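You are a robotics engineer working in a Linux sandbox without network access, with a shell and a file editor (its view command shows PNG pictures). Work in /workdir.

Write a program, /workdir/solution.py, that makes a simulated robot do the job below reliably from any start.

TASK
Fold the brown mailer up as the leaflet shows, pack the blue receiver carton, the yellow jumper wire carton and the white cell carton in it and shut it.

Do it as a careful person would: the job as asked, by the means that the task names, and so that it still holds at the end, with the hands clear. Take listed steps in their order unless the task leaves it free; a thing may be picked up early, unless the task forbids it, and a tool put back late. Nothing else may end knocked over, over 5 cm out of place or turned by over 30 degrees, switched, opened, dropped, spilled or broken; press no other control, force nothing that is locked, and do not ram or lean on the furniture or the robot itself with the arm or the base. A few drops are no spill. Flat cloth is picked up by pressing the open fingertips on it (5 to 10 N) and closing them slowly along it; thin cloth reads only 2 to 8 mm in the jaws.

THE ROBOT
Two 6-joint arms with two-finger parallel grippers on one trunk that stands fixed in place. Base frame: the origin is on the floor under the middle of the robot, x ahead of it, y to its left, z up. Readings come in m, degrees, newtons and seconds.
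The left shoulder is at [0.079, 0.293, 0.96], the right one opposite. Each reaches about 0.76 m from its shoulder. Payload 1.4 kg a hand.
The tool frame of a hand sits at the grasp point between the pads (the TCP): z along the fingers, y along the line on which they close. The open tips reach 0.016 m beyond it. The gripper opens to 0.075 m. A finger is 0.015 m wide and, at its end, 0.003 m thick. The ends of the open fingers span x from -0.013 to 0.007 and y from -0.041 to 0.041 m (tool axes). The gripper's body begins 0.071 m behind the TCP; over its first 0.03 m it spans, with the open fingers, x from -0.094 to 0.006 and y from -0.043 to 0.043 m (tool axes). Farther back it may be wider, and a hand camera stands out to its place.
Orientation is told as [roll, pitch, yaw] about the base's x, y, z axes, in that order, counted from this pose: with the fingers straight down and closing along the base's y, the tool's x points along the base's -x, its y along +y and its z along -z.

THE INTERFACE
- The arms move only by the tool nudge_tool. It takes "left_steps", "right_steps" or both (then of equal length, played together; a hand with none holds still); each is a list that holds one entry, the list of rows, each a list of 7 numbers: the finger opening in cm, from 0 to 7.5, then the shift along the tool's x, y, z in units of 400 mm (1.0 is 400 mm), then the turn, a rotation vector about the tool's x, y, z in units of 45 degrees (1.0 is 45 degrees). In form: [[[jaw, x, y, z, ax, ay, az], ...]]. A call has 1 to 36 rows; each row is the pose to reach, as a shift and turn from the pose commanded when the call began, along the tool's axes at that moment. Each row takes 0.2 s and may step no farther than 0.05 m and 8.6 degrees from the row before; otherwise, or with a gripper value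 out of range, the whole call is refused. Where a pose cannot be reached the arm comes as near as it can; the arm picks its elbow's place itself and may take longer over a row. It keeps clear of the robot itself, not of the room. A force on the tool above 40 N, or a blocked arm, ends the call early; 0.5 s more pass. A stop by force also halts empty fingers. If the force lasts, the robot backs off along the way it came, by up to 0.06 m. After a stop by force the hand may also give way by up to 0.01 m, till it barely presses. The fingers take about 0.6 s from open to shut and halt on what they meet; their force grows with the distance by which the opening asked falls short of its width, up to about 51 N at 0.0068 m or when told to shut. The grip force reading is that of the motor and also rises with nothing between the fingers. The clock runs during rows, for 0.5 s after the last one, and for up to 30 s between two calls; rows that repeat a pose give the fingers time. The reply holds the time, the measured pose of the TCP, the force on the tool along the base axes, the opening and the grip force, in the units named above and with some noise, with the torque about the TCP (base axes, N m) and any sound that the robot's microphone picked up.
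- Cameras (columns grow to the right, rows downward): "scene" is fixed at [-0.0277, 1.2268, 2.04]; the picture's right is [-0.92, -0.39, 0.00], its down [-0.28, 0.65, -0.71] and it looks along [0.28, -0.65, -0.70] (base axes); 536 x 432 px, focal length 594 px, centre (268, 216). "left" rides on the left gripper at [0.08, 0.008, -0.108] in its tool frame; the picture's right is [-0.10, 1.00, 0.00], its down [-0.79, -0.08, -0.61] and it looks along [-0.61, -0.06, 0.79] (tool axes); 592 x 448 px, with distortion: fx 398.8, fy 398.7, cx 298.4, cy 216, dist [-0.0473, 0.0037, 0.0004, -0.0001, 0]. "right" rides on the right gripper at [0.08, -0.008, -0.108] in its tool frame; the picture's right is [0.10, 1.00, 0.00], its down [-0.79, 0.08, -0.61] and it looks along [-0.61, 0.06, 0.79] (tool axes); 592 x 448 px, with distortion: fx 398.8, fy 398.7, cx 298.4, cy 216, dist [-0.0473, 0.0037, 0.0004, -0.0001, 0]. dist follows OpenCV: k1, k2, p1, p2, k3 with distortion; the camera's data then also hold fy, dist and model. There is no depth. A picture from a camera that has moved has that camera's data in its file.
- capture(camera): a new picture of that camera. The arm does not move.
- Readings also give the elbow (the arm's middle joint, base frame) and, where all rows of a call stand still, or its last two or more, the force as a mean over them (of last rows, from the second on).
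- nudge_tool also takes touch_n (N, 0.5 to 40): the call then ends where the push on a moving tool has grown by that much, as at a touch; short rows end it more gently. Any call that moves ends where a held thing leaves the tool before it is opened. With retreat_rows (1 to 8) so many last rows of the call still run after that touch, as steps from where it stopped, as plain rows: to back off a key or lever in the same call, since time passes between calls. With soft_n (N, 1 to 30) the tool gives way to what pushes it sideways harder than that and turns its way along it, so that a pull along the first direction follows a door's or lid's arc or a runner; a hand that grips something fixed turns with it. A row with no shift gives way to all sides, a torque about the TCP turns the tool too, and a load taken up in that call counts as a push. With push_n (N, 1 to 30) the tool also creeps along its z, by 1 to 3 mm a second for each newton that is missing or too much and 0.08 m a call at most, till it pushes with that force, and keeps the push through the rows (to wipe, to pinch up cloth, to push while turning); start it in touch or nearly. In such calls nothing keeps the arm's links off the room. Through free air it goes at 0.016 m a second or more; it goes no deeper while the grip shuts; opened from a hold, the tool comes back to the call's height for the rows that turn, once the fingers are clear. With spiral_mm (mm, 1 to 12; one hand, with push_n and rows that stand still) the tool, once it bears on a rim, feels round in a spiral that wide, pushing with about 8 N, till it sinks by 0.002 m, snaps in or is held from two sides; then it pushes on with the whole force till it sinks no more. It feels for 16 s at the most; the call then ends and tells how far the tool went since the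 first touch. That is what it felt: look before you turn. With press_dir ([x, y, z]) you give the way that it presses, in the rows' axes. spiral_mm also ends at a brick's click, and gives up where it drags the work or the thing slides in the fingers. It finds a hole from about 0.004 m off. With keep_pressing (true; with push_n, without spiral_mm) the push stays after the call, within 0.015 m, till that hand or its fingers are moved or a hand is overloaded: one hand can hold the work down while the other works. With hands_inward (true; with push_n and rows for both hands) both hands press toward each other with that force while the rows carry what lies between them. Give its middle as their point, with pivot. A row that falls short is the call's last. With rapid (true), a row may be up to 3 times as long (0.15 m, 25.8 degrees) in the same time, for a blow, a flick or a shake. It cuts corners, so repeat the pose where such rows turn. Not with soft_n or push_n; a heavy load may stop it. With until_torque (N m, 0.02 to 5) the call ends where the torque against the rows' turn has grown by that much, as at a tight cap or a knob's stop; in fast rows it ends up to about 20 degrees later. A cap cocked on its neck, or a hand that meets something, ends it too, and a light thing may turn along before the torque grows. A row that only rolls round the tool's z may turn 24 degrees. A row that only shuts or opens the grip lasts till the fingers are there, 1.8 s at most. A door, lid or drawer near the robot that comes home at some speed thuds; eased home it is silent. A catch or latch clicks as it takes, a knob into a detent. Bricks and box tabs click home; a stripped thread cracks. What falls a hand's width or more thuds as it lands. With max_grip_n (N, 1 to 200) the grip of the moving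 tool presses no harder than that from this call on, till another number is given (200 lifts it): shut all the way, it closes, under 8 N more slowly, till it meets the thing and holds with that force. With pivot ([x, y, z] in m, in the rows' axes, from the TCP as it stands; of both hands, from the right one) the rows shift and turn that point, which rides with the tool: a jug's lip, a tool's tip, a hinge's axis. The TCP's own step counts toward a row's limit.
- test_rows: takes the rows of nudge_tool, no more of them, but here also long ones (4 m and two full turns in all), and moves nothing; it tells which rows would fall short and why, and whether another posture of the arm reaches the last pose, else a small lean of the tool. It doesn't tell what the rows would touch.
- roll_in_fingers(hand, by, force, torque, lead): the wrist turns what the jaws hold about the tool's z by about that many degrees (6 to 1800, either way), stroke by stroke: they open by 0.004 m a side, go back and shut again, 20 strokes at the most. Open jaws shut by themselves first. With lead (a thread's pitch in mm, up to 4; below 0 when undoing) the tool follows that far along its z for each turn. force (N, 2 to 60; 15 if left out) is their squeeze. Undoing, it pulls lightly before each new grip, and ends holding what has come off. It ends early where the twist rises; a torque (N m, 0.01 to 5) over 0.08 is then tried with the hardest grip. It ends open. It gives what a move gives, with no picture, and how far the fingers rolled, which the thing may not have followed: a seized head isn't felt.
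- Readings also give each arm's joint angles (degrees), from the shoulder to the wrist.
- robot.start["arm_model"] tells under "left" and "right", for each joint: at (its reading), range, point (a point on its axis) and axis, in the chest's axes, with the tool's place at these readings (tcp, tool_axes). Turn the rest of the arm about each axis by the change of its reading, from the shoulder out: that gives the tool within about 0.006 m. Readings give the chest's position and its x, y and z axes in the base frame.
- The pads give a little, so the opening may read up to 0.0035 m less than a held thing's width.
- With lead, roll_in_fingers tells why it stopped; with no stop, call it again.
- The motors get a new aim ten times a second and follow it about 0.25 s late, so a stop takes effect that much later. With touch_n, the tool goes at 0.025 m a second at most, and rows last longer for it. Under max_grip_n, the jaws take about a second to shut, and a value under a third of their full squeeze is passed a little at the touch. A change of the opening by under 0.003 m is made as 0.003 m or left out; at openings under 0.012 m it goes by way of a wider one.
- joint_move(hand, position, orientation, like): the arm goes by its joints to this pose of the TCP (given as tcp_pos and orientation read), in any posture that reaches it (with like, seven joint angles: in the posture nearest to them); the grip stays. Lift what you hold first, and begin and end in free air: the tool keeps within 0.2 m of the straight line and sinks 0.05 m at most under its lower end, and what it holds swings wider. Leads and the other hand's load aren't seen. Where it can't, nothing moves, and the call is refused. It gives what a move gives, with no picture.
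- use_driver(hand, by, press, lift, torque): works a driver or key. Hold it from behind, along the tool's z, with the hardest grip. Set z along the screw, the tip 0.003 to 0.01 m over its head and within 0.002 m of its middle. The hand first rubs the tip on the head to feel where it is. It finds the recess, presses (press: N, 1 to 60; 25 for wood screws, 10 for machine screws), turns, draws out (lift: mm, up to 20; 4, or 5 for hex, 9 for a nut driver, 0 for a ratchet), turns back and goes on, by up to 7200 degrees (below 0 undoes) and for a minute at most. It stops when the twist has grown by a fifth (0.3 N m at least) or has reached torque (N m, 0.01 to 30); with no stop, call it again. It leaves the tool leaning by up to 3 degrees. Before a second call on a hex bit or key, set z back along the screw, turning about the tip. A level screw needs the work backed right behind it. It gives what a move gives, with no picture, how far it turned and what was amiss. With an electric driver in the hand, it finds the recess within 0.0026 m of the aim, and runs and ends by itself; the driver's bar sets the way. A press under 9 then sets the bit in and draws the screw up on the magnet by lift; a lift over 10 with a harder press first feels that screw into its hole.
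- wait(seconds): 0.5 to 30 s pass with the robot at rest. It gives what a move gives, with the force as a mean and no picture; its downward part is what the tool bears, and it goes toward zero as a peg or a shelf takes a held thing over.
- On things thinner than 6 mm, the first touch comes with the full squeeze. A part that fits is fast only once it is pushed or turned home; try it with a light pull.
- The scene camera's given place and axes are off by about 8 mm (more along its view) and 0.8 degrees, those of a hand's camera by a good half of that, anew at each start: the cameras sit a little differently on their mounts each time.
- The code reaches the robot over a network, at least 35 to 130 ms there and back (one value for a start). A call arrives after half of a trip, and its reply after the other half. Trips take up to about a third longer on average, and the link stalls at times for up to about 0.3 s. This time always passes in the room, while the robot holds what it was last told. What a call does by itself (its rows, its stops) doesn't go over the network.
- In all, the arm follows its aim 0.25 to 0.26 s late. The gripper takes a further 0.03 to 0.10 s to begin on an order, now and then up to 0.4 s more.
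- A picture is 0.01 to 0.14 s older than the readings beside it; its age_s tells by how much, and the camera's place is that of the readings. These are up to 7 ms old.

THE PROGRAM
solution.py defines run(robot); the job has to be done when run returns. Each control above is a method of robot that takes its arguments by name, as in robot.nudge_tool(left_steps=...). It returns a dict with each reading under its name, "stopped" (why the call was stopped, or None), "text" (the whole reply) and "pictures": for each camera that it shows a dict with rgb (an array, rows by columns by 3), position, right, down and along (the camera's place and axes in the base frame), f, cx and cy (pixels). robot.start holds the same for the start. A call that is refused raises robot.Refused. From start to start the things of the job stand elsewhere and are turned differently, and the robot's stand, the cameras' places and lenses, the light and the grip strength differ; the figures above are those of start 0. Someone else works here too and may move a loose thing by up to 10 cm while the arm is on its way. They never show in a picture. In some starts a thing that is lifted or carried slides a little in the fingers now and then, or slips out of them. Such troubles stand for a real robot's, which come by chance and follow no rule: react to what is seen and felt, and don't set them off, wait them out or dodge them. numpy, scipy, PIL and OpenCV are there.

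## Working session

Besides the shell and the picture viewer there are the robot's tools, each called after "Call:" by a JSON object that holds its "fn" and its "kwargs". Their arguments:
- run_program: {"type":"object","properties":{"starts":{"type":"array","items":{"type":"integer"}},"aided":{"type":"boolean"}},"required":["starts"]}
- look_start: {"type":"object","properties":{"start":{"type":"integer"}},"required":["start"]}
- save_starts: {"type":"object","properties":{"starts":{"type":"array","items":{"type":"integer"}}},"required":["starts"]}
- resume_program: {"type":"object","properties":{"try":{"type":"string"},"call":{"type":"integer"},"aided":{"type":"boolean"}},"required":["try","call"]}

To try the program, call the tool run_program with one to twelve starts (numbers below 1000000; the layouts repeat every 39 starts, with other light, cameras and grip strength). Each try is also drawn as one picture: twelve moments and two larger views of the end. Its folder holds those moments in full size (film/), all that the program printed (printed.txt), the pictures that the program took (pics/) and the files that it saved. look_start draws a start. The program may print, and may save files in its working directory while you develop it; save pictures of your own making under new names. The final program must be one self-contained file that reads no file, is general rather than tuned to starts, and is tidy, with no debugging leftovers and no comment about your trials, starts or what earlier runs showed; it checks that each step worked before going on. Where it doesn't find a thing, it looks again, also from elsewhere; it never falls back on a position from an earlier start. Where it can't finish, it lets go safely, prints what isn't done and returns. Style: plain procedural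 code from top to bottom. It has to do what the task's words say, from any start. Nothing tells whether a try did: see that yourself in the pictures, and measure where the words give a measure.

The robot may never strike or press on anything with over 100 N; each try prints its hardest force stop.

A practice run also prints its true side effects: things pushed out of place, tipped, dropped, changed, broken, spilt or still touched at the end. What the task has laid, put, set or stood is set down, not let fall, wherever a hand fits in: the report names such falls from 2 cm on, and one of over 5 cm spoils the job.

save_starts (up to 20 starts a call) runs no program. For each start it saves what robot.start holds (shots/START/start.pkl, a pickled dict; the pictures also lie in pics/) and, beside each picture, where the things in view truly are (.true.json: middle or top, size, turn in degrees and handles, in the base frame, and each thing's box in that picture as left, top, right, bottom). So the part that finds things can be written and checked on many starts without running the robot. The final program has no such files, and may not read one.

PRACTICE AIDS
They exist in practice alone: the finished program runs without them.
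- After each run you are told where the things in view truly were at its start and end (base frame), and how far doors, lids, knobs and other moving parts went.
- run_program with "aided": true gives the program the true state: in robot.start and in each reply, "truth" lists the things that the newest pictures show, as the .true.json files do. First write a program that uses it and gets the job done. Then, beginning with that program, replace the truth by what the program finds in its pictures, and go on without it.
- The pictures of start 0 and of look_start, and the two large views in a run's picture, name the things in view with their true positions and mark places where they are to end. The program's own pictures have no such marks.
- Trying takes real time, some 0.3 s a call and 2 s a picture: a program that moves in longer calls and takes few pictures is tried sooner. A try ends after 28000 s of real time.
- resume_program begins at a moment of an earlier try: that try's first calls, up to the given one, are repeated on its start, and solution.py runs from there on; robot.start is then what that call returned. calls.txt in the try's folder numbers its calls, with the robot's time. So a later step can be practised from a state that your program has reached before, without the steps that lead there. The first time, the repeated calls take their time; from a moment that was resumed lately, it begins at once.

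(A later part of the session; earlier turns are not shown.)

```bash
cd /workdir && cat src/f_pack.py src/h_main.py dev.py e.py build.py
```

```text
# ------------------------------------------------------ moving the cartons

GRIP = tool((0.002, 0, 0.007), 0, -33)
PACKING_PLACE = np.array([0.42, 0.07])
CLEAR_FLOOR = np.array([(-0.036, -0.068), (0.044, 0.068)])


def footprint(name, pose):
    length, width, _ = CARTONS[name]
    return place(pose, np.array([(1, 1, 0), (-1, 1, 0), (-1, -1, 0), (1, -1, 0)]) * (length, width, 0) / 2)[:, :2]


def room_from(polygons, point):
    """How far a point lies outside the nearest of some polygons."""
    return -max([cv2.pointPolygonTest(np.float32(corners), (float(point[0]), float(point[1])), True)
                 for corners in polygons] + [-1.0])


def other_footprints(name):
    return [footprint(other, pose) for other, pose in world["cartons"].items() if other != name]


def outline_at(box):
    return place(box, np.c_[OUTLINE, np.zeros(len(OUTLINE))])[:, :2]


def viewing_pose(point):
    """A pose from which the right hand's camera looks down at a point of the table, or None."""
    for pitch in (10, 0, -10, 20, -20, -30):
        for yaw in (0, 30, -30, 60):
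            pose = looking_pose("right", np.r_[point, TABLE], 0.3, bearing("right", point) + yaw, pitch)
            corners = place(pose, hand_corners())
            if (corners[:, 2].min() > TABLE + 0.06 and corners[:, 0].max() < 0.62 + 0.5 * max(0, -point[1])
                    and fits("right", pose) and room_for(pose, 0.075) > 0.02):
                return pose
    return None


def find_cartons(*names):
    """Looks for cartons where they were last, then over the table from place to place."""
    missing, last = list(names), [world["cartons"][name][:2, 3] for name in names if name in world["cartons"]]
    places = [np.array((x, y)) for y in (-0.12, -0.22, 0.0, 0.12, 0.24) for x in (0.33, 0.5, 0.66, 0.23)]
    for point in last + sorted(places, key=lambda point: np.linalg.norm(point - last[0]) if last else 0):
        pose = viewing_pose(point)
        if pose is None:
            continue
        travel_round("right", pose, 0.075, rest=2)
        view = take("right")
        for name in list(missing):
            found = spot_carton(view, name, point, 0.17)
            if found is not None:
                world["cartons"][name] = found
                missing.remove(name)
        if not missing:
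            return
    raise Unfinished(f"the {missing[0]} carton isn't found")


def dragging_pose(point, twist):
    """The shut fingertips at a point, with the wrist leaning so that the arm can follow, or None."""
    distance = np.linalg.norm((point - arms["right"]["point"][0])[:2])
    for lean in (0, 5, -5, 10, -10, 15, -15, 30, 45):
        pitch = np.interp(distance, (0.3, 0.5, 0.7), (0, -20, -50)) + lean
        pose = tool(point, bearing("right", point) * np.clip((distance - 0.3) / 0.2, 0, 1), pitch) @ frame(spin(Z, twist))
        lowest = place(pose, np.vstack([GRIPPER_BODY, GRIPPER_CAMERA]))[:, 2].min()
        if pitch < 37 and lowest > TABLE + 0.02 and fits("right", pose):
            return pose
    return None


def drag_path(name, goals, obstacles):
    """Poses that slide a carton to the nearest of some places to which the way is free."""
    begin = world["cartons"][name][:3, 3] + CARTONS[name][2] * Z
    obstacles = obstacles + other_footprints(name)

    def cost(goal):
        way = [min(room_from(obstacles, begin[:2] + share * (goal - begin[:2])), 0.045) for share in np.linspace(0, 1, 9)]
        return np.linalg.norm(goal - begin[:2]) + 10 * (way[0] - min(way)) + 10 * max(0, 0.06 - room_from(obstacles, goal))

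    goal = np.r_[min(goals, key=cost), begin[2]]
    for twist in (0, -75):
        path = [dragging_pose(begin + share * (goal - begin), twist) for share in np.linspace(0, 1, 5)]
        if all(pose is not None for pose in path):
            return path
    raise Unfinished(f"the {name} carton is out of reach")


def touch_down(pose, press):
    """Lowers the right hand from just over a pose till it bears on something; tells how much higher that is than the pose."""
    go("right", shifted(pose, 0.012 * Z), speed=0.08, rest=1)
    settle("right")
    rise = 0.0
    for _ in range(3):
        go("right", (shifted(pose, rise * Z), -press * Z), speed=0.03, rest=2)
        rise, before = (true_pose("right") - pose)[2, 3], rise
        if rise > before - 0.002:
            break
    log("touch", round(rise * 1000, 1))
    return rise


def slide(path, pull):
    """Slides a carton under the shut fingertips, which pull with this share of their push."""
    rise, along = touch_down(path[0], 4) * Z, unit((path[-1] - path[0])[:3, 3])
    go("right", *[(shifted(pose, rise), 4 * (pull * along - Z)) for pose in path], speed=0.06, rest=2)
    go("right", (shifted(path[-1], rise), -Z), shifted(path[-1], 0.025 * Z), speed=0.06)


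def drag(name, path):
    """Slides a carton over the table and finds it there."""
    log("drag", name, path[0][:3, 3], path[-1][:3, 3])
    travel_round("right", shifted(path[0], 0.07 * Z), 0.0, rest=2)
    slide(path, 0.5)
    go("right", shifted(path[-1], 0.07 * Z))
    world["cartons"][name] = shifted(world["cartons"][name], (path[-1] - path[0])[:3, 3])
    find_cartons(name)


def free_places():
    """Places on the right of the table to which a carton may be slid."""
    return [np.array((x, y)) for x in np.arange(max(world["near"] + 0.04, 0.25), min(world["far"] - 0.02, 0.68), 0.015)
            for y in np.arange(world["right"], -0.02, 0.015)]


def clear_cartons():
    """Slides every carton out of the room that the mailer and the hands need for the folding."""
    x, y = world["place"]
    needed = [outline_at(box) for box in turning_path(world["box"], 13)]
    needed.append(np.array([(x - 0.12, y), (x - 0.2, y - 0.1), (x - 0.1, y - 0.22), (x + 0.16, y - 0.22), (x + 0.24, y - 0.1), (x + 0.2, y)]))
    for _ in range(9):
        rooms = {name: min(room_from(needed, corner) for corner in footprint(name, pose)) for name, pose in world["cartons"].items()}
        crowding = [name for name in rooms if rooms[name] < 0.004]
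        if not crowding:
            return
        goals = [goal for goal in free_places() if room_from(needed, goal) > 0.046]
        if not goals:
            break
        name = min(crowding, key=lambda name: world["cartons"][name][1, 3])
        drag(name, drag_path(name, goals, [outline_at(world["box"])]))
    raise Unfinished("there is no room to fold the mailer")


def walls_outline(margin=0.0):
    corners = np.array([(1, 1, 0), (-1, 1, 0), (-1, -1, 0), (1, -1, 0)]) * (0.0925 + margin, 0.056 + margin, 0)
    return place(world["box"], corners)[:, :2]


def grasp_of(name, place_at=None):
    """The carton's frame, where it lies or at another place, turned to suit the hand's usual grip; or None."""
    lying = world["cartons"][name]
    lying = lying if place_at is None else flat_frame(*place_at, heading(lying))
    for half in sorted((0, 180), key=lambda half: abs(wrap(heading(lying) + np.radians(half - 45)))):
        carton = lying @ frame(spin(Z, half))
        poses = [shifted(carton @ GRIP, height * Z) for height in (0, 0.045, 0.09)]
        tips = place(carton, [(0, side * (CARTONS[name][1] / 2 + 0.013), 0) for side in (1, -1)])
        if (min(room_from(other_footprints(name), tip) for tip in tips) > 0.013
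                and all(fits("right", pose) and room_for(pose, 0.075) > 0.012 for pose in poses)):
            return carton
    return None


def in_hand():
    return bool(world["carrying"]) and abs(world["reply"]["right_grip_width"] - CARTONS[world["carrying"]][1]) < 0.006


def check_grip():
    if not in_hand():
        raise Hindered("the carton isn't in the hand")


def pick(name):
    """Takes a carton from the table, unless a close look shows that it lies badly for that."""
    jaw = CARTONS[name][1] + 0.022
    travel_round("right", shifted(grasp_of(name) @ GRIP, 0.09 * Z), 0.075)
    go("right", grasp_of(name) @ shifted(GRIP, (-0.015, 0, 0.035)), rest=2)
    found = spot_carton(take("right"), name, world["cartons"][name][:2, 3], 0.025, TABLE + 0.002 * np.arange(-5, 3))
    if found is not None:
        world["cartons"][name] = found
    if found is None or grasp_of(name) is None:
        go("right", shifted(arms["right"]["goal"], 0.05 * Z))
        return find_cartons(name)
    pose = grasp_of(name) @ GRIP
    go("right", shifted(pose, 0.035 * Z), shifted(pose, 0.02 * Z), jaw=jaw, rest=1)
    settle("right")
    go("right", pose, speed=0.06, rest=1)
    settle("right")
    world["carrying"] = name
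    log("picked", name, pinch("right", pose, 20))
    check_grip()
    go("right", shifted(pose, 0.09 * Z), speed=0.12)
    check_grip()


def in_mailer(across, up, ahead=0.004):
    """The grip of a carton over the mailer's floor; higher up it keeps away from the lid."""
    ahead = np.interp(up, (0.012, 0.07, 0.09), (ahead, -0.008, -0.035))
    return bench_of() @ frame(origin=(ahead, across, BOARD + up)) @ GRIP


def enter(across):
    travel_round("right", in_mailer(across, 0.09), None if world["carrying"] else 0.0, rest=1)
    go("right", in_mailer(across, 0.075), speed=0.08, rest=1)
    settle("right")


def emerge(across):
    go("right", *[in_mailer(across, up) for up in (0.03, 0.07, 0.09)], speed=0.1)


def free_spot(name):
    """Where across the mailer there is most room for a carton, and how much is left beside it there."""
    def room(across):
        return min([max(span.min() - across, across - span.max()) for span in spans] + [1.0])

    spans = [footprint(other, pose)[:, 1] for other, pose in world["packed"].items()]
    half = CARTONS[name][1] / 2
    across = max(np.linspace(0.051 - half, half - 0.051, 65), key=room)
    return across, room(across) - half


def set_down(name):
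    """Lowers the carton in the hand on the mailer's floor and lets go of it."""
    across = free_spot(name)[0]
    enter(across)
    check_grip()
    rise = touch_down(in_mailer(across, 0), 2.5)
    mark("down", "right", ("right",))
    world["carrying"] = None
    go("right", in_mailer(across, rise), jaw=CARTONS[name][1] + 0.006, rest=3)
    emerge(across)


def spread(name):
    """Opens the fingers between the cartons in the mailer to make room for another."""
    across, ahead = free_spot(name)[0], np.mean([pose[0, 3] for pose in world["packed"].values()])
    enter(across)
    go("right", in_mailer(across, 0.02, ahead), speed=0.1, rest=1)
    settle("right")
    floor = in_mailer(across, -GRIP[2, 3], ahead)
    pose = shifted(floor, (touch_down(floor, 2) + 0.003) * Z)
    for jaw in np.linspace(0.012, CARTONS[name][1] + 0.011, 5):
        go("right", pose, jaw=jaw, rest=1)
    go("right", pose, jaw=0.035, rest=1)
    emerge(across)


def gather(name):
    """Slides a carton that lies in the way of the lid's flaps toward the middle; tells whether there was need."""
    corners, (ahead, across) = footprint(name, world["packed"][name]), world["packed"][name][:2, 3]
    if np.all((corners > CLEAR_FLOOR[0]) & (corners < CLEAR_FLOOR[1])):
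        return False
    step = np.maximum(CLEAR_FLOOR[0] + 0.005 - corners.min(0), 0) - np.maximum(corners.max(0) - CLEAR_FLOOR[1] + 0.005, 0)
    across = np.clip(across, -0.05, 0.05)
    begin = in_mailer(across, CARTONS[name][2] - GRIP[2, 3], ahead)
    enter(across)
    log("gather", name, step)
    slide([begin, shifted(begin, bench_of()[:3, :2] @ step)], 0.7)
    emerge(across + step[1])
    return True


def move_mailer(x, y):
    if not stands_at(x, y, 0.015, 7):
        bring_mailer(x, y, 0.044)
    if gap(arms["left"]["goal"], park_pose("left"))[0] > 1e-4:
        travel_round("left", park_pose("left"))


def fetch():
    """Gets one of the cartons that are left into the hand, or slides it to where that can be done."""
    handy = PACKING_PLACE + (-0.02, -0.195)
    name = min(world["cartons"], key=lambda name: (grasp_of(name) is None, np.linalg.norm(world["cartons"][name][:2, 3] - handy)))
    if grasp_of(name) is not None:
        return pick(name)
    goals = [goal for goal in free_places() if goal[0] < 0.5 and goal[1] < -0.09 and grasp_of(name, goal) is not None]
    if not goals:
        raise Unfinished(f"there is no place at which the {name} carton can be picked up")
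    path = drag_path(name, goals, [walls_outline()])
    if min(room_for(shifted(pose, up * Z), 0.0) for pose in path for up in (0, 0.07)) < 0.015:
        move_mailer(*PACKING_PLACE + (0, 0.14))
    drag(name, path)


def look_inside(unsure=None):
    """Finds the mailer and what lies in it from above; a carton that is not seen there is sought on the table."""
    travel_round("right", bench_of() @ tool((-0.02, -0.05, 0.14), 90, -5), 0.075, rest=2)
    if not locate("right", ()):
        raise Hindered("the mailer isn't where it was")
    view = take("right")
    for name in {*world["packed"], unsure} - {None}:
        for floor in TABLE + BOARD + np.array([0, 0.01, 0.018]):
            found = spot_carton(view, name, world["box"][:2, 3], 0.075, [floor], 0.45)
            if found is not None and room_from([walls_outline()], found[:2, 3]) < -0.012:
                world["packed"][name] = np.linalg.inv(bench_of()) @ found
                world["cartons"].pop(name, None)
                break
    cartons()
    if unsure in world["cartons"]:
        find_cartons(unsure)


def pack():
    """Lays two cartons side by side on the mailer's floor, pushes them apart and lays the third between them."""
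    unsure, spreads, gathers = None, 3, 3
    for _ in range(24):
        try:
            if not world["carrying"]:
                move_mailer(*PACKING_PLACE)
                look_inside(unsure)
                unsure, left = None, list(world["cartons"])
                if not left:
                    gathers -= 1
                    if gathers < 0 or not any([gather(name) for name in world["packed"]]):
                        return travel_round("right", park_pose("right"), 0.075)
                elif len(left) == 1 and free_spot(left[0])[1] < 0.006 and spreads:
                    spreads -= 1
                    spread(left[0])
                else:
                    fetch()
            if world["carrying"]:
                unsure = world["carrying"]
                set_down(unsure)
        except Hindered as trouble:
            log("HINDERED pack", trouble)
            unsure = None if in_hand() else world["carrying"] or unsure
            world["carrying"] = world["carrying"] if in_hand() else None
            withdraw()
            stand_by("left")
            look("left")
    raise Unfinished("not packed: " + ", ".join(f"the {name} carton" for name in world["cartons"]))
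# ------------------------------------------------------------------ the job

def choose_place():
    """Keeps the work within the stretch of table on which the things lie."""
    outline = outline_at(world["box"])
    corners = np.vstack([footprint(name, pose) for name, pose in world["cartons"].items()])
    world["near"] = min(walls_outline()[:, 0].min(), corners[:, 0].min())
    world["far"] = max(outline[:, 0].max(), corners[:, 0].max(), 0.62)
    world["right"] = min(-0.15, min(pose[1, 3] for pose in world["cartons"].values()))
    world["place"] = np.array([np.clip(world["far"] - 0.235, 0.4, 0.43), 0.13])


def stage_found():
    find_mailer()
    find_cartons(*CARTONS)
    choose_place()


def stage_placed():
    clear_cartons()
    for _ in range(3):
        place_blank()
        if calibrate_again():
            break
        stand_by(*HANDS)
        look("right")


def stage_back():
    stand_by(*HANDS)
    work("left", raise_back_wall, ("back",), 70)


def stage_front():
    work("right", raise_front_wall, ("front", "back"), 72)


def stage_right():
    fold_side("right")


def stage_left():
    fold_side("left")


def stage_packed():
    pack()


def stage_wings():
    stand_by("left")
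    look("left")
    for hand in ("right", "left"):
        work(hand, fold_wing, ("wing" + SIGN[hand], "lid"), 83)


def stage_tuck():
    work("right", crease_tuck, ("tuck", "lid"), 35)


def stage_shut():
    work("left", shut_lid, ("lid", "tuck"), 88)
    for hand in HANDS:
        travel(hand, park_pose(hand))


STAGES = ["found", "placed", "back", "front", "right", "left", "packed", "wings", "tuck", "shut"]
# ---- development helpers (not part of the final program)
import pickle,os,sys,time as _time,traceback
np.set_printoptions(precision=4,suppress=True,linewidth=200)
_LOG=open('log.txt','a')
def log(*a): print(*a,file=_LOG,flush=True)
class Proxy:
    def __init__(s,robot,n=0): s.r=robot;s.n=n;s.start=robot.start;s.Refused=robot.Refused;s.truth={}
    def __getattr__(s,name):
        f=getattr(s.r,name)
        def call(**k):
            s.n+=1; r=f(**k)
            for t in r.get('truth') or []: s.truth[t['name']]=dict(t,n=s.n)
            x=[l for l in r['text'].split('\n') if not l.startswith(('stops so far','time_s','left_','right_','chest','taken','left joints allow','right joints allow'))]
            if (x or r.get('stopped')) and name!='test_rows': log('  !',s.n,r.get('stopped') or '',' / '.join(x)[:300])
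            return r
        return call
def checkpoint(name):
    n=world['robot'].n
    pickle.dump((n,dict({k:v for k,v in world.items() if k!='robot'},_truth=world['robot'].truth),arms),open(f'ck_{name}.pkl','wb')); log('CK',name,n)
def restore(robot,run,name):
    import glob
    runs=run if isinstance(run,(list,tuple)) else [run]
    cands=[pickle.load(open(f,'rb')) for r in runs for f in glob.glob(f'/workdir/runs/{r if isinstance(r,str) else "%03d"%r}*/ck_{name}.pkl') if os.path.dirname(f)!=os.getcwd()]
    def far(c): return abs(c[1]['reply']['time_s']-robot.start['time_s'])*0.01+sum(np.abs(np.array(c[1]['reply'][h+'_joint angles'])-robot.start[h+'_joint angles']).sum() for h in HANDS)
    n,w,a=min(cands,key=far); log('restored',n,round(far((n,w,a)),2))
    world.update(w);arms.update(a);world['robot']=Proxy(robot,n);world['robot'].truth=world.pop('_truth',{});[world.setdefault(k,v) for k,v in dict(carrying=None,holder=None,rolled=[]).items()]
    world['packed']=world['packed'] or {}
    for v in arms.values(): v['force']=np.r_[v['force'],np.zeros(6-len(v['force']))]
_SN=[0]
def snap(tag,*cams):
    out=[]
    for c in cams or ('scene',):
        v=take(c);_SN[0]+=1;out.append(v)
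        cv2.imwrite(f's{_SN[0]:03d}_{tag}_{c[0]}.png',v['rgb'][:,:,::-1])
    log(tag,angles()); return out
def angles():
    T=world['robot'].truth; n=world['robot'].n
    s=' '.join(''.join(w[0] for w in k.split()[2:])+('d' if k.endswith('lid') else '')+('g' if k.endswith('wing') else '')+'=%.0f'%t['now'] for k,t in sorted(T.items()) if 'now' in t and t['n']>n-4 and abs(t['now'])>0.6)
    m=T.get('brown mailer')
    return s+(f" | {m['centre']} {m['yaw']} t{m['tilt']}" if m else '')
def where(hand,B=None):
    p=true_pose(hand); g=arms[hand]['goal']
    if B is not None: p=np.linalg.inv(B)@p; g=np.linalg.inv(B)@g
    return f"{hand[0]} at {np.round(p[:3,3]*1000,1)} goal {np.round(g[:3,3]*1000,1)} dq {np.round(np.degrees(inverse(hand,arms[hand]['sent'],arms[hand]['q'])[0]-read_joints(hand)),1)} F {world['reply'][hand+'_contact_force']}"
def test(paths):
    to_tcp=frame(origin=-TIP);steps={}
    for hand,poses in paths.items():
        back=np.linalg.inv(arms[hand]['sent']@to_tcp);rows=[]
        for pose in poses:
            q=inverse(hand,pose,arms[hand]['q'])[0]; step=back@forward(hand,q-arms[hand]['offset'])@to_tcp
            rows.append(np.r_[100*arms[hand]['jaw'],step[:3,3]/0.4,turn_of(step[:3,:3])/np.radians(45)].tolist())
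        steps[hand+'_steps']=[rows]
    return world['robot'].test_rows(**steps)['text']
def low(hand,pose,jaw): return (place(pose,grippts(hand,jaw))[:,2].min()-TABLE)*1000
_move=move
def move(paths,speed=0.15,jaw=None,rest=0,**o):
    for hand,poses in paths.items():
        j=jaw.get(hand) if isinstance(jaw,dict) else jaw; j=arms[hand]['jaw'] if j is None else j
        for k,p in enumerate(poses):
            p=p[0] if isinstance(p,tuple) else p
            z=low(hand,p,max(j,arms[hand]['jaw']) if k==0 else j)
            if z<-2.5: log(f'  ?? {hand} stop {k} is {z:.0f} mm under the table')
    _move(paths,speed,jaw,rest,**o)
    c=clearance(read_joints('left')+arms['left']['offset'],arms['left']['jaw'],read_joints('right')+arms['right']['offset'],arms['right']['jaw'])
    d=clearance(*[v for h in HANDS for v in (inverse(h,arms[h]['sent'],arms[h]['q'])[0],arms[h]['jaw'])])
    if c[0]<0.015 or d[0]<0.025: log(f'  ?? arms {c[0]*1000:.0f} mm apart {c[1]} {c[2]}; commanded {d[0]*1000:.0f} {d[1]} {d[2]}')
def mark(tag,hand=None,cams=None):
    if hand: log('   ',where(hand,bench_of()))
    snap(tag,*(cams or ('scene',)))
def raw_box():
    T=world['robot'].truth; m=T['brown mailer']; yaw=np.radians(m['yaw']); P=[(0,0)];Q=[m['centre'][:2]]
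    for k,p in (('front wall',(0,-0.054)),('back wall',(0,0.054)),('left outer wall',(-0.0909,0)),('right outer wall',(0.0909,0))):
        t=T.get('brown mailer '+k)
        if t and t['n']==m['n']: P.append(p);Q.append(t['pivot'][:2])
    P=np.array(P);Q=np.array(Q)
    f=least_squares(lambda v:np.r_[((P@turn(Z*v[2])[:2,:2].T+v[:2])-Q).ravel()/0.0003,(v[2]-yaw)/0.005],np.r_[Q[0],yaw]).x
    return flat_frame(*f)
def true_box(): return world['corr']@raw_box()
NAMES={'front':'front wall','back':'back wall','lid':'lid','tuck':'tuck flap'}
for _s,_w in (('+','right'),('-','left')):
    NAMES.update({'front ear'+_s:_w+' front ear','back ear'+_s:_w+' back ear','wing'+_s:_w+' lid wing','outer'+_s:_w+' outer wall','top'+_s:_w+' wall top','inner'+_s:_w+' inner wall'})
def true_angles():
    T=world['robot'].truth; return {k:T['brown mailer '+v]['now'] for k,v in NAMES.items() if 'brown mailer '+v in T}
def keep(tag,views,**more):
    _SN[0]+=1; n=world['robot'].n
    for v in views: cv2.imwrite(f"s{_SN[0]:03d}_{tag}_{v['name'][0]}.png",v['rgb'][:,:,::-1])
    pickle.dump(dict(tag=tag,views=views,world={k:v for k,v in world.items() if k not in('robot','views','reply')},arms=arms,box=true_box() if AIDED() else None,angles=true_angles(),
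        cartons={c:true_carton(c) for c in CARTONS if AIDED() and any(k.startswith(c) for k in world['robot'].truth)},truth=world['robot'].truth,n=n,**more),open(f'k{_SN[0]:03d}.pkl','wb'))
AIDED=lambda: 'corr' in world and bool(world['robot'].truth)
_take=take; LAST={}
def take(name):
    LAST[name]=_take(name); return LAST[name]
_locate=locate
def locate(hand,names):
    prior=dict(box=world['box'],angles=dict(world['angles'])); ok=_locate(hand,names); now=dict(box=world['box'],angles=world['angles'])
    for v in LAST.values(): v.pop('planes',None)
    world.update(prior); keep('look',[LAST[hand],LAST['scene']],names=names,est=now); world.update(now)
    T=true_angles() if AIDED() else {}; s=''
    if AIDED(): s=f"err {np.round((world['box']-true_box())[:2,3]*1000,1)} {np.degrees(wrap(heading(world['box'])-heading(true_box()))):.1f}"
    log('look',hand[0],'' if ok else 'NOT FOUND',' '.join(f"{n}={angle_of(n):.0f}/{T.get(n,np.nan):.0f}" for n in names),s,'moved',np.round((world['box']-prior['box'])[:2,3]*1000))
    return ok
_spot=spot_carton
def spot_carton(view,name,middle,reach,floors=(TABLE,),least=0.55):
    p=_spot(view,name,middle,reach,floors,least)
    if not view.get('kept'): view['kept']=1; keep('carton',[view],name=name)
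    if p is not None:
        s=''
        if AIDED() and any(k.startswith(name) for k in world['robot'].truth): T=true_carton(name); s=f"err {np.round((p-T)[:2,3]*1000,1)} {(np.degrees(heading(p)-heading(T))+90)%180-90:.1f}"
        log('carton',name,np.round(p[:3,3],3),s)
    return p
def stages(robot,run=None,after=None,last='shut'):
    if run: restore(robot,run,after)
    else: set_up(Proxy(robot))
    try:
        for s in STAGES[STAGES.index(after)+1 if after else 0:STAGES.index(last)+1]:
            globals()['stage_'+s](); checkpoint(s)
    except Exception: log(traceback.format_exc()[-900:]); snap('fail','scene','left','right')
def guarded(f):
    def run(robot):
        try: f(robot)
        except Exception: log(traceback.format_exc()[-600:]); snap('fail','scene','left','right')
    return run
TRACE=[0]
def trace(hand,force,lag):
    if not TRACE[0]: return
    take('scene'); take(hand); a=true_angles(); B=np.linalg.inv(bench_of()); log(' '.join(f'{k}={a[k]:.0f}' for k in TRACE[0]),f'    f={force:.1f} lag={lag*1000:.1f}',np.round((B@true_pose(hand))[:3,3]*1000),np.round((B@arms[hand]['goal'])[:3,3]*1000))
def true_carton(name):
    t=[v for k,v in world['robot'].truth.items() if k.startswith(name)][0]
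    return world['corr']@flat_frame(*t['centre'][:2],np.radians(t['yaw']+90))
def cartons():
    if not AIDED(): return [log('   ',n,'est',np.round(p[:2,3]*1000),round(np.degrees(heading(p)))) for n,p in world['packed'].items()]
    B=np.linalg.inv(bench_of(true_box()))
    for n in world['packed']:
        t=[v for k,v in world['robot'].truth.items() if k.startswith(n)][0]; c=B@true_carton(n)
        log('   ',n,np.round(c[:2,3]*1000),round(np.degrees(heading(c))),t['centre'][2],t['tilt'],'est',np.round(world['packed'][n][:2,3]*1000),round(np.degrees(heading(world['packed'][n]))),'age',world['robot'].n-t['n'])
def fine(tag):
     a=true_angles(); log(tag,' '.join(f'{k}={v:.1f}' for k,v in a.items() if abs(v)>3 and k[:3] in ('top','inn','bac') and 'ear' not in k),'w',[world['reply'][h+'_grip_width'] for h in HANDS],'clicks',world['clicks'])
def found_box():
    if 'brown mailer' not in world['robot'].truth: return
    world['corr']=world['box']@np.linalg.inv(raw_box()); log('absolute',np.round((world['box']-raw_box())[:2,3]*1000,1),round(np.degrees(heading(world['corr'])),2))
def resume(robot,run,last='shut'):
    import glob
    def far(f):
        c=pickle.load(open(f,'rb')); return abs(c[1]['reply']['time_s']-robot.start['time_s'])*0.01+sum(np.abs(np.array(c[1]['reply'][h+'_joint angles'])-robot.start[h+'_joint angles']).sum() for h in HANDS)
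    fs=[f for s in STAGES for f in glob.glob(f'/workdir/runs/{run}*/ck_{s}.pkl') if os.path.dirname(f)!=os.getcwd()]
    stages(robot,run,os.path.basename(min(fs,key=far))[3:-4],last)
@guarded
def run(robot):
    restore(robot,'093','left')
    global send
    _s=send
    def send(aims,**k):
        _s(aims,**k)
        if 'right' in aims: log(world['robot'].n,where('right'),np.degrees(read_joints('right')+arms['right']['offset']-arms['right']['q']).round(1),np.degrees(arms['right']['lead']).round(1),world['reply']['right_ft_torque'])
    move_mailer(*PACKING_PLACE); fetch()
import sys,glob
def lib(): return '\n\n'.join(open(f).read() for f in sorted(glob.glob('/workdir/src/*.py')))
if __name__=='__main__':
    files=sys.argv[1:] or ['shape.py','dev.py','e.py']
    open('/workdir/solution.py','w').write(lib()+''.join('\n\n'+open('/workdir/'+f).read() for f in files))
```

```bash
cd /workdir && cat src/d_fold.py src/g_lid.py src/c_calib.py
```

```text
# ----------------------------------------------------------------- folding
# A bench frame stands on the table under the mailer with x ahead. Points on it are told as
# (ahead, outward, up), outward being the side of the hand concerned.

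OTHER = {"left": "right", "right": "left"}
SIGN = {"left": "-", "right": "+"}


def bench_of(box=None):
    box = world["box"] if box is None else box
    quarters = np.round(heading(box) / (np.pi / 2))
    return box @ frame(turn(-Z * quarters * np.pi / 2))


def mirror(hand):
    return np.diag([1.0, -SIDE[hand], 1.0])


def hand_at(hand, bench, point, lean=0.0, pitch=0.0, yaw=0.0, touch=(0, 0, 0)):
    """The pose that puts a point of the hand at a point of the bench, the wrist leaning outward."""
    axes = spin(X, -lean) @ spin(Z, yaw) @ spin(Y, pitch) @ DOWN
    flip = mirror(hand)
    return bench @ frame(flip @ axes @ flip, flip @ (np.asarray(point, float) - axes @ touch))


def push(hand, bench, inward=0.0, down=0.0):
    return bench[:3, :3] @ mirror(hand) @ (0, -inward, -down)


def backed_off(pose, distance):
    return pose @ frame(origin=(0, 0, -distance))


def room_for(pose, jaw):
    """How far the hand's hull in this pose stays from the mailer."""
    corners = hand_corners(jaw)
    points = place(pose, (corners[:, None] * 2 + corners).reshape(-1, 3) / 3)
    poses, rooms = panel_poses(world["box"], world["angles"]), []
    for name, (_, _, _, outline) in PANELS.items():
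        local = place(np.linalg.inv(poses[name]), points)
        rooms.append(np.linalg.norm(local - np.clip(local, (*outline.min(0), 0), (*outline.max(0), BOARD)), axis=1).min())
    return min(rooms)


def travel_round(hand, pose, jaw=None, rest=0):
    """Takes a hand to a pose, by a detour where the mailer stands in its way."""
    begin, opening = arms[hand]["goal"], arms[hand]["jaw"] if jaw is None else jaw
    x, y = world["box"][:2, 3]
    side = np.clip(y - SIDE[hand] * 0.23, -0.2, 0.4)
    near, far = (tool((x + ahead, side, TABLE + 0.13), 10 * SIDE[hand], pitch) for ahead, pitch in ((-0.07, -15), (0.13, -30)))
    over = [shifted(stop, max(0, TABLE + 0.27 - stop[2, 3]) * Z) for stop in (begin, pose)]
    enough, ways = min(0.025, room_for(pose, 0.075) - 0.002, room_for(begin, opening) - 0.002), []
    for stops in ([], [near], [far], [near, far], [far, near], over):
        if all(fits(hand, stop, 1) for stop in stops):
            q, path = arms[hand]["q"], []
            for stop in stops + [pose]:
                path += joint_path(hand, q, stop)
                q = solve(hand, stop, 0.5)
            ways.append((min(room_for(step, opening) for step in path), path))
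            if ways[-1][0] > enough:
                break
    log("way", hand, np.array([way[0] for way in ways])) if len(ways) > 1 else 0
    follow(hand, max(ways, key=lambda way: way[0])[1], 0.22, jaw, rest)


def stand_by(*hands):
    """Takes hands to their sides of the mailer, from where their cameras see it."""
    for hand in hands:
        pose = hand_at(hand, flat_frame(*world["place"], 0), (-0.08, 0.2, 0.19), 12, -17, -45)
        if gap(arms[hand]["goal"], pose)[0] > 1e-4:
            travel_round(hand, pose, None if hand == "right" and world["carrying"] else 0.075, rest=2)


def withdraw():
    """Takes both hands off the work, the way their fingers point."""
    for hand in HANDS:
        synchronise(hand)
        pose, width = arms[hand]["goal"], world["reply"][hand + "_grip_width"]
        if pose[2, 3] < TABLE + 0.17 or room_for(pose, width) < 0.03:
            with suppress(Hindered):
                if not (hand == "right" and world["carrying"]):
                    go(hand, pose, jaw=min(0.075, width + 0.025 * (width > 0.001)), rest=2)
                go(hand, backed_off(shifted(pose, 0.01 * Z), 0.07), speed=0.08)
    world["holder"] = None


def look(hand, *panels):
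    """Finds the mailer anew, and the angles of these panels; where a hand doesn't see it, the other one looks."""
    if locate(hand, panels):
        return
    free_front()
    for looker in (OTHER[hand], hand):
        travel_round(OTHER[looker], park_pose(OTHER[looker]))
        stand_by(looker)
        if locate(looker, panels):
            return stand_by(*HANDS)
    raise Unfinished("the mailer is lost from sight")


def angle_of(panel):
    return world["angles"].get(panel, 0.0)


def work(hand, step, panels, least=0, done=None):
    """Does a step and looks at the panels that it moves, until the first of them is folded far enough."""
    done = done or (lambda: angle_of(panels[0]) >= least)
    for _ in range(3):
        if done():
            return
        try:
            step(hand)
            stand_by(hand)
        except Hindered as trouble:
            log("HINDERED", step.__name__, trouble)
            withdraw()
            stand_by(*HANDS)
        look(hand, *panels)
        if not done(): log("AGAIN", step.__name__)
    if not done():
        raise Unfinished(f"the mailer's panel '{panels[0]}' doesn't stay folded")


def on_arc(hinge, radius, angle, ahead=0.0, proud=0.004):
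    """A point just outside a panel that turns up about a crease which runs ahead."""
    cos, sin = np.cos(np.radians(angle)), np.sin(np.radians(angle))
    return ahead, hinge + radius * cos + proud * sin, BOARD / 2 + radius * sin - proud * cos


def hold_down(hand, bench, point, lean, pitch, high=0.08):
    """Presses the shut fingers on the card and leaves them there."""
    def at(height):
        return hand_at(hand, bench, (*point, height), lean, pitch)

    travel(hand, at(high), 0.0, rest=2)
    go(hand, at(0.015), rest=1)
    go(hand, at(0.005), (at(0.004), -16 * Z), speed=0.04, rest=2)


def let_go(hand, high=0.08):
    pose = arms[hand]["goal"]
    go(hand, pose, shifted(pose, 0.02 * Z), speed=0.05)
    go(hand, shifted(pose, high * Z))


def get_under(hand, bench, edge, jaw, squeeze):
    """Lifts a panel's cut edge by friction, then tips the outer finger under it."""
    first = np.degrees(np.arcsin(0.006 / jaw))

    def at(out, up, lean=first, pitch=0.0, yaw=-8.0):
        return hand_at(hand, bench, (0, edge + out, up), lean, pitch, yaw, (-0.005, jaw / 2, 0))

    travel(hand, at(0.010, 0.06), jaw, rest=2)
    go(hand, at(0.010, 0.01), rest=2)
    settle(hand)
    go(hand, at(0.008, 0.001), (at(0.006, 0), push(hand, bench, 0, 4)), speed=0.03, rest=1)
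    force = push(hand, bench, squeeze, 0)
    go(hand, (at(0, 0), push(hand, bench, 4, 4)), (at(0, 0), push(hand, bench, 7, 4)), (at(0, 0), force), speed=0.03, rest=1)
    go(hand, (at(-0.001, 0.018), force), speed=0.03, rest=1)
    go(hand, (at(-0.001, 0.018, first, -30), force), (at(-0.001, 0.018, 20, -30, 0), force),
       (at(-0.001, 0.018, 40, -30, 0), 0.7 * force), at(-0.014, 0.016, 50, -15, 0), speed=0.03, rest=1)


def across(hand, bench, angle):
    """The way in which a panel with a crease that runs ahead is pushed at this angle."""
    return push(hand, bench, np.sin(np.radians(angle)), -np.cos(np.radians(angle)))


def swing(hand, stages, force=2.0, limit=9.0):
    """Follows a panel through stages (pose, way to push, opening), with as much force as it takes to keep up."""
    for pose, along, jaw in stages:
        for _ in range(4):
            go(hand, (pose, force * along), speed=0.06, jaw=jaw, rest=1)
            lag = (pose - true_pose(hand))[:3, 3] @ along
            trace(hand, force, lag)
            levers = jacobian_at(hand, arms[hand]["q"])[:3].T @ along
            before, force = force, np.clip(force + 0.7 * lag / np.sum(levers ** 2 / STIFFNESS), 0, limit)
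            if lag < 0.007 or before == limit:
                break
    return force


# ----------------------------------------------------- front and back walls
# The blank is first turned until its lid points to the left.

PRESS_SPOTS = np.array([(x * side, y, 0) for side in (1, -1)
                        for x, y in ((0.11, -0.083), (0.125, 0), (0.11, 0.083), (0.105, 0.175), (0.19, 0))])
BLANK_MIDDLE = np.array([0.0, 0.05, 0.0])


def turning_path(blank, count=25):
    """Poses that turn the blank about its own middle while they take it to the work place."""
    angle = heading(blank) - 2 * np.pi * (heading(blank) > np.radians(150))
    begin, end = place(blank, BLANK_MIDDLE)[:2], world["place"] + BLANK_MIDDLE[:2]
    return [flat_frame(*(begin + share * (end - begin)), angle * (1 - share)) @ frame(origin=-BLANK_MIDDLE)
            for share in np.linspace(0, 1, count)]


def pressing_pose(hand, blank, spot, height):
    point = place(blank, spot)
    pitch = np.interp(point[0], (0.28, 0.34, 0.5, 0.6), (5, -12, -15, -35))
    return hand_at(hand, flat_frame(*point[:2], 0), (0, 0, height), 20, pitch)


def stroke(path, press=9.0):
    """Slides the flat blank along a path under the shut fingers of both hands."""
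    stages = path[0], path[len(path) // 2], path[-1]
    points = np.array([place(blank, PRESS_SPOTS) for blank in stages])
    usable = {hand: [i for i, spot in enumerate(PRESS_SPOTS) if points[:, i, 0].min() > world["near"] + 0.02
                     and all(fits(hand, pressing_pose(hand, blank, spot, 0.003)) for blank in stages)] for hand in HANDS}
    pairs = [(np.clip(points[:, i, 1] - points[:, j, 1], 0, 0.24).min() - 0.3 * np.abs(points[:, (i, j), 0] - 0.42).max(), i, j)
             for i in usable["left"] for j in usable["right"] if (points[:, i, 1] - points[:, j, 1]).min() > 0.14]
    if not pairs:
        return False
    spots = dict(zip(HANDS, PRESS_SPOTS[list(max(pairs)[1:])]))
    log("stroke", spots)

    def at(hand, blank, height=0.003):
        return pressing_pose(hand, blank, spots[hand], height)

    def drag(hand, a, b):
        step = (at(hand, b) - at(hand, a))[:3, 3]
        return at(hand, b), press * (0.6 * step / (np.linalg.norm(step) + 1e-4) - Z)

    for hand in HANDS:
        travel(hand, at(hand, path[0], 0.07), 0.0)
    move({hand: [at(hand, path[0], 0.015)] for hand in HANDS}, rest=1)
    move({hand: [at(hand, path[0], 0.004), (at(hand, path[0]), -press * Z)] for hand in HANDS}, 0.04, rest=2)
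    move({hand: [drag(hand, a, b) for a, b in zip(path, path[1:])] for hand in HANDS}, 0.3, rest=2)
    move({hand: [(at(hand, path[-1]), -2 * Z), at(hand, path[-1], 0.02), at(hand, path[-1], 0.07)] for hand in HANDS}, 0.08)
    world["box"] = path[-1]
    return True


def turn_blank():
    """One stroke toward the work place, as long a one as the hands can make."""
    first = turning_path(world["box"])
    turns = max(1, np.ceil(abs(wrap(heading(first[1]) - heading(first[0]))) * 24 / np.radians(48)))
    for count in (turns, turns + 1, 2 * turns + 1):
        if stroke(turning_path(world["box"], int(16 * count + 1))[:17]):
            break
    else:
        raise Unfinished("the hands can't slide the mailer to the work place")
    stand_by(*HANDS)
    look("right")


def blank_in_place():
    return np.linalg.norm(world["box"][:2, 3] - world["place"]) < 0.018 and abs(heading(world["box"])) < np.radians(9)


def wall_stage(hand, bench, angle, ahead, leans):
    """The shut fingers on the outside of the front or back wall."""
    pose = hand_at(hand, bench, on_arc(0.054, 0.05, angle, ahead), np.clip(115 - angle, *leans), -10)
    return pose, across(hand, bench, angle), 0.0


def place_blank():
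    """Makes room for the folding and brings the flat blank to the work place."""
    for _ in range(9):
        if blank_in_place():
            return
        try:
            clear_cartons()
            turn_blank()
        except Hindered as trouble:
            log("HINDERED place", trouble)
            withdraw()
            stand_by(*HANDS)
            look("right")
    raise Unfinished("the blank can't be slid to the work place")


def raise_back_wall(hand):
    """Swings lid and back wall up by the tuck's edge, then folds the wall well past upright and holds it there."""
    def edge(angle, out=0.0):
        return hand_at(hand, bench, on_arc(0.054, 0.213 + out, angle, 0, 0.0015), 48, -15, 0, (0, 0.0375, 0))

    def stage(angle):
        return wall_stage(hand, bench, angle, 0, (25, 65))

    if angle_of("back") < 6:
        place_blank()
    bench, begin = bench_of(), max(5.0, angle_of("back") - 6)
    hold_down("right", bench, (0, 0.035), 52, -10)
    if angle_of("back") < 6:
        get_under(hand, bench, 0.2815, 0.075, 5.5)
    else:
        travel(hand, edge(begin, 0.05))
    go(hand, *[edge(angle) for angle in np.linspace(begin, 115, 12)], speed=0.1, rest=3)
    mark("raised", hand)
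    go(hand, *[edge(angle) for angle in np.linspace(115, 44, 6)], edge(44, 0.04), speed=0.1)
    go(hand, hand_at(hand, bench, (0, 0.26, 0.09), 55, -12), jaw=0.0, rest=3)
    go(hand, backed_off(stage(42)[0], 0.1), stage(42)[0], speed=0.1)
    swing(hand, [stage(angle) for angle in (55, 70, 85, 100, 112, 124, 134, 142, 148, 152)], 1, 9)
    mark("over", hand)
    for _ in range(4):
        world["robot"].wait(seconds=30)
    go(hand, *[stage(angle)[0] for angle in np.linspace(135, 66, 8)], backed_off(stage(66)[0], 0.08), speed=0.08)
    world["angles"]["back"] = 80.0
    let_go("right", 0.05)
    go(hand, hand_at(hand, bench, (-0.02, 0.22, 0.12), 30, -10))
    stand_by("right")


def raise_front_wall(hand):
    """Tips the blank by its lid to get the fingers under the front wall, and folds that like the back wall."""
    def lid(angle, radius=0.195):
        return hand_at("left", bench, on_arc(0.054, radius, angle, 0, -0.004), 0, -10)

    def stage(angle):
        return wall_stage(hand, bench, angle, 0.04, (55, 62))

    def low(out, up):
        return hand_at(hand, bench, (0.04, out, up), 62, -10)

    bench = bench_of()
    travel(hand, low(0.15, 0.06), 0.0)
    travel_round("left", hand_at("left", bench, (0, 0.17, 0.27), 10, -20), 0.0)
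    go("left", lid(96, 0.26), lid(96))
    go("left", *[lid(angle) for angle in np.linspace(96, 52, 10)], speed=0.08, rest=2)
    mark("tipped", "left")
    go(hand, low(0.13, 0.012), low(0.102, 0.005), rest=1)
    settle(hand)
    go("left", *[lid(angle) for angle in np.linspace(52, 100, 10)], speed=0.08, rest=2)
    hold_down("left", bench, (-0.025, 0.012), 2, -26)
    swing(hand, [stage(angle) for angle in np.arange(15, 146, 10)], 4)
    mark("over", hand)
    world["robot"].wait(seconds=25)
    go(hand, *[stage(angle)[0] for angle in np.linspace(140, 66, 8)], backed_off(stage(66)[0], 0.05), speed=0.06)
    world["angles"]["front"] = 83.0
    stand_by(hand)
    let_go("left", 0.11)
# ----------------------------------------------------------------- the lid
# Angles of the lid and the tuck are counted from upright, toward the robot.

LID_CREASE = np.array([0.055, 0.0, 0.0647])


def leaning(angle):
    """The directions along a panel and out of its outer face."""
    axes = spin(Y, -angle)
    return axes[:, 2], axes[:, 0]


def hold_side(hand):
    """Presses the shut fingers on the top of a side wall, clear of the lid's way."""
    def at(up):
        return hand_at(hand, bench, (-0.035, 0.0885, up), 30, -25)

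    bench = bench_of()
    travel(hand, backed_off(at(0.08), 0.06), 0.0)
    go(hand, at(0.076), rest=1)
    settle(hand)
    go(hand, at(0.067), (at(0.066), -(18 if hand == "left" else 13) * Z), speed=0.03, rest=2)


def leave(hand, distance=0.07):
    pose = arms[hand]["goal"]
    go(hand, pose, backed_off(shifted(pose, 0.01 * Z), 0.01), speed=0.05)
    go(hand, backed_off(shifted(pose, 0.01 * Z), distance))
    stand_by(hand)


def tuck_grip(bench, angle, out=0.048):
    corner = LID_CREASE + 0.1048 * leaning(-1)[0]
    return bench @ frame(spin(Y, -angle), corner) @ hand_at("right", np.eye(4), (0, out, 0.028), 0, -85, -90)


def crease_tuck(hand):
    """Takes the tuck by its right end and turns it down about its crease."""
    if not stands_at(*HOLDS[hand][1][:2], 0.02, 8):
        held_for(hand)
    free_front()
    look("left")
    hold_side("left")
    stand_by(hand)
    look(hand)
    bench, begin = bench_of(), angle_of("tuck")
    travel(hand, tuck_grip(bench, begin, 0.15), 0.04)
    go(hand, tuck_grip(bench, begin), speed=0.1, rest=1)
    settle(hand)
    log(pinch(hand, tuck_grip(bench, begin)))
    twist = np.r_[0, 0, 0, -0.2 * bench[:3, 1]]
    go(hand, *[(tuck_grip(bench, angle), twist) for angle in np.linspace(begin, 95, 13)[1:]], rest=1)
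    mark("tuck", hand)
    go(hand, *[tuck_grip(bench, angle) for angle in np.linspace(95, 55, 6)])
    go(hand, tuck_grip(bench, 55), jaw=0.03, rest=2)
    go(hand, tuck_grip(bench, 55, 0.17))
    world["angles"]["tuck"] = 48.0
    stand_by(hand)
    leave("left")


def fold_wing(hand):
    def stage(angle):
        pose, way, jaw = flap_stage(hand, bench, 0.0793, 1, angle, 0.043, 0.12, 52,
                                    np.interp(angle, (0, 50, 130, 160), (-13, -20, -40, -50)))
        return shifted(pose, 0.002 * bench[:3, 0]), way, jaw

    bench = held_for(hand)
    beside(hand)
    fold_flap(hand, stage, [backed_off(stage(-35)[0], 0.07), stage(-35)[0]], 168 if hand == "right" else 162)
    world["angles"]["wing" + SIGN[hand]] = 93.0


def across_lid(bench, point, roll):
    """The left hand with its jaws along the line ahead and its wrist rolled toward the robot."""
    return bench @ frame(spin(Y, -roll), point) @ tool((0, 0, 0), -90, -25) @ frame(origin=(-0.005, 0, 0))


def on_corner(bench, lid, tuck, radius=0.04):
    """The near fingertip on the tuck, the far one on the lid; the pose, the force it takes and the opening."""
    near = LID_CREASE + 0.1048 * leaning(lid)[0] + np.array([radius, 0.0015]) @ leaning(lid + tuck)
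    roll = np.interp(lid, (0, 35, 60), (8, 10, 32))
    jaw = (0.002 + radius * np.sin(np.radians(tuck))) / np.cos(np.radians(lid - roll))
    jaw += np.interp(tuck, (75, 100), (0.012, 0))
    pose = across_lid(bench, near + spin(Y, -roll) @ X * jaw / 2, roll)
    force = -np.interp(tuck, (50, 100), (0.5, 4.3)) * leaning(lid + tuck)[1] - np.interp(lid, (25, 45), (0, 2.4)) * leaning(lid)[1]
    return pose, bench[:3, :3] @ force, jaw


def on_lid(bench, lid, jaw, roll, radius=0.07):
    """The far fingertip on the lid."""
    far = LID_CREASE + np.array([radius, 0.0015]) @ leaning(lid)
    return across_lid(bench, far - spin(Y, -roll) @ X * jaw / 2, roll), -3.5 * bench[:3, :3] @ leaning(lid)[1], jaw


def steer(hand, stages, extra, plane, limit):
    """Follows stages (pose, force, opening), adding the force within a plane that keeps the tips on their way."""
    for pose, force, jaw in stages:
        go(hand, (pose, force + extra), speed=0.06, jaw=jaw, rest=1)
        lag = (pose - true_pose(hand))[:3, 3]
        levers = jacobian_at(hand, arms[hand]["q"])[:3]
        extra = extra + 0.4 * np.linalg.solve(levers / STIFFNESS @ levers.T + 0.002 * np.eye(3), lag)
        extra -= plane * (extra @ plane)
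        extra *= min(1, limit / np.linalg.norm(extra))
    return extra


def shut_lid(hand):
    """Brings the lid down with one finger while the other bends the tuck in behind the front wall."""
    hold_side("right")
    stand_by(hand)
    look(hand)
    bench = bench_of()
    first = on_corner(bench, 0, 45)[0]
    travel(hand, shifted(first, 0.04 * Z + 0.08 * bench[:3, 1]), 0.045)
    go(hand, shifted(first, 0.04 * Z), shifted(first, 0.01 * Z), rest=1)
    settle(hand)
    extra = np.zeros(3)
    for part in (((3, 55), (8, 65), (14, 75), (20, 85), (26, 94), (32, 102), (38, 108)), ((44, 112), (50, 113), (55, 113)),
                 ((59, 113),), ((63, 112),)):
        extra = steer(hand, [on_corner(bench, lid, tuck) for lid, tuck in part], extra, bench[:3, 1], 2.5)
        mark("l%d" % part[-1][0], hand)
    steer(hand, [on_lid(bench, *stage) for stage in ((66, 0.05, 32), (70, 0.056, 25), (74, 0.06, 15), (79, 0.06, 8),
                                                     (85, 0.06, 0), (90, 0.06, 0))], np.zeros(3), bench[:3, 1], 8)
    go(hand, (on_lid(bench, 90, 0.06, 0)[0], -12 * Z), rest=2)
    mark("pressed", hand)
    world["robot"].wait(seconds=30)
    let_go(hand)
    world["angles"].update(lid=90.0, tuck=90.0)
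    stand_by(hand)
    leave("right")
# ------------------------------------------------------------- calibration

def park_pose(hand):
    side = SIDE[hand]
    return tool((0.25, -0.36 * side, 0.93), yaw=15 * side)


def looking_pose(hand, target, distance, yaw, pitch, roll=0.0):
    """A pose from which the hand's camera has the target in the clear part of its picture."""
    camera = tool((0, 0, 0), yaw, pitch, roll) @ arms[hand]["mount"]
    sight = camera[:3, :3] @ unit([0, -0.2, 1])
    return tool(target - distance * sight - camera[:3, 3], yaw, pitch, roll)


def hand_corners(jaw=0.075):
    return np.vstack([GRIPPER_BODY, GRIPPER_CAMERA, *finger_corners(jaw)])


def survey(blank, count):
    """Pictures of the flat blank by each hand in turn, from postures that differ as much as they can."""
    views = []
    for hand in HANDS:
        middle = place(blank, BLANK_MIDDLE)
        target = middle + 0.04 * unit((arms[hand]["point"][0] - middle) * (1, 1, 0))
        poses = [looking_pose(hand, target, distance, bearing(hand, target) + yaw, pitch, roll) for distance in (0.27, 0.34)
                 for yaw in (-60, -30, 0, 30, 60) for pitch in (-25, -5, 15) for roll in (-25, 0, 25)]
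        corners = [place(pose, hand_corners()) for pose in poses]
        poses = [pose for pose, points in zip(poses, corners) if points[:, 2].min() > TABLE + 0.06 and points[:, 0].max() < 0.62
                 and (SIDE[hand] * points[:, 1]).max() < 0.22 and fits(hand, pose)]
        postures, used = np.array([solve(hand, pose) for pose in poses]), [view["q"] for view in world["views"] if view["name"] == hand]
        for _ in range(min(count, len(poses))):
            news = np.min([np.linalg.norm(postures - q, axis=1) for q in used or [arms[hand]["q"]]], axis=0)
            used.append(postures[news.argmax()])
            travel(hand, poses[news.argmax()], 0.075, rest=2)
            view = take(hand)
            if fit_camera(view, search_blank([view], blank)[0]):
                views.append(view)
        travel(hand, park_pose(hand))
    return views


def calibrate(views, blank):
    """Adds pictures of the blank at one place and fits that place, the joints' zero errors, the arms' stands and the
    cameras' mounts. An arm's stand is taken to make up for the zero errors under its shoulder. Tells whether all agrees."""
    def misses(values):
        backs, result = [np.linalg.inv(flat_frame(*row)) for row in values[30:].reshape(-1, 3)], []
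        for hand, part in zip(HANDS, values[:30].reshape(2, 15)):
            mount, shift = nudged(camera_mount(hand), part[6:12]), part[12:] - arms[hand]["shift"]
            left_over = place(forward(hand, usual[hand] + part[:6]) - forward(hand, usual[hand]), -TIP) + part[12:]
            result += [part[:6] / (0.013, 0.013, 0.015, 0.035, 0.035, 0.035), part[6:9] / 0.006, part[9:12] / 0.003,
                       left_over / 0.0015, (project(own[hand][0], tip_marks, mount) - tips[hand]).ravel() / 0.5]
            for view in own[hand]:
                error = backs[view["blank"]] @ shifted(forward(hand, view["q"] + part[:6]), shift) @ mount @ view["sees"]
                result += [(place(error, middle) - middle) / 0.001, turn_of(error[:3, :3]) / 0.006]
        return np.concatenate(result)

    if min(sum(view["name"] == hand for view in views) for hand in HANDS) < 2:
        return False
    views = world["views"] + [dict(view, blank=len(world["blanks"])) for view in views]
    blanks = world["blanks"] + [np.r_[blank[:2, 3], heading(blank)]]
    own = {hand: [view for view in views if view["name"] == hand] for hand in HANDS}
    usual = {hand: solve(hand, tool((0.34, -0.32 * SIDE[hand], 0.81))) for hand in HANDS}
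    tips = {hand: fingertip_pixels(own[hand]) for hand in HANDS}
    tip_marks = np.array([(0.0047, side * (0.0375 + 0.0012), 0) for side in (-1, 1)])
    middle = np.array([0, 0.03, BOARD])
    fit = least_squares(misses, np.r_[np.zeros(30), np.ravel(blanks)], loss="soft_l1", f_scale=2.0, x_scale=0.01)
    log("calibrated", len(views), np.sqrt(np.mean(fit.fun ** 2)), np.abs(fit.fun).max(), fit.x[-3:])
    if np.abs(fit.fun).max() > 9:
        return False
    for hand, part in zip(HANDS, fit.x[:30].reshape(2, 15)):
        arm = arms[hand]
        log(hand, np.degrees(part[:6]), np.degrees(part[6:9]), part[9:] * 1000)
        arm.update(q=arm["q"] - arm["offset"] + part[:6], sent=shifted(arm["sent"], part[12:] - arm["shift"]))
        arm.update(offset=part[:6], mount=nudged(camera_mount(hand), part[6:12]), shift=part[12:], calibrated=True)
        arm["goal"] = forward(hand, arm["q"])
    world.update(box=flat_frame(*fit.x[-3:]), views=views, blanks=blanks)
    scene = take("scene")
    if fit_camera(scene, search_blank([scene], world["box"])[0], (5, 3, 2)):
        world["scene"] = world["box"] @ np.linalg.inv(scene["sees"])
    found_box()
    return True


def find_mailer():
    """Finds the flat blank and calibrates both arms and all cameras on it."""
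    for hand in HANDS:
        synchronise(hand)
    for ahead in (None, 0.4, 0.52, 0.32):
        move({hand: [park_pose(hand)] for hand in HANDS}, 0.2, 0.075, 2)
        views = [take(name) for name in ("scene", *HANDS)]
        for hand in HANDS if ahead else ():
            target = np.array([ahead, 0.1 - 0.06 * SIDE[hand], TABLE])
            travel(hand, looking_pose(hand, target, 0.36, bearing(hand, target), -5), rest=2)
            views.append(take(hand))
            travel(hand, park_pose(hand))
        blank, score = search_blank(views)
        log("search", score)
        if score > 0.25 and calibrate(survey(blank, 5), blank):
            return
    raise Unfinished("the flat mailer isn't found")


def calibrate_again():
    for hand in HANDS:
        travel(hand, park_pose(hand))
    return calibrate(survey(world["box"], 4), world["box"])
```

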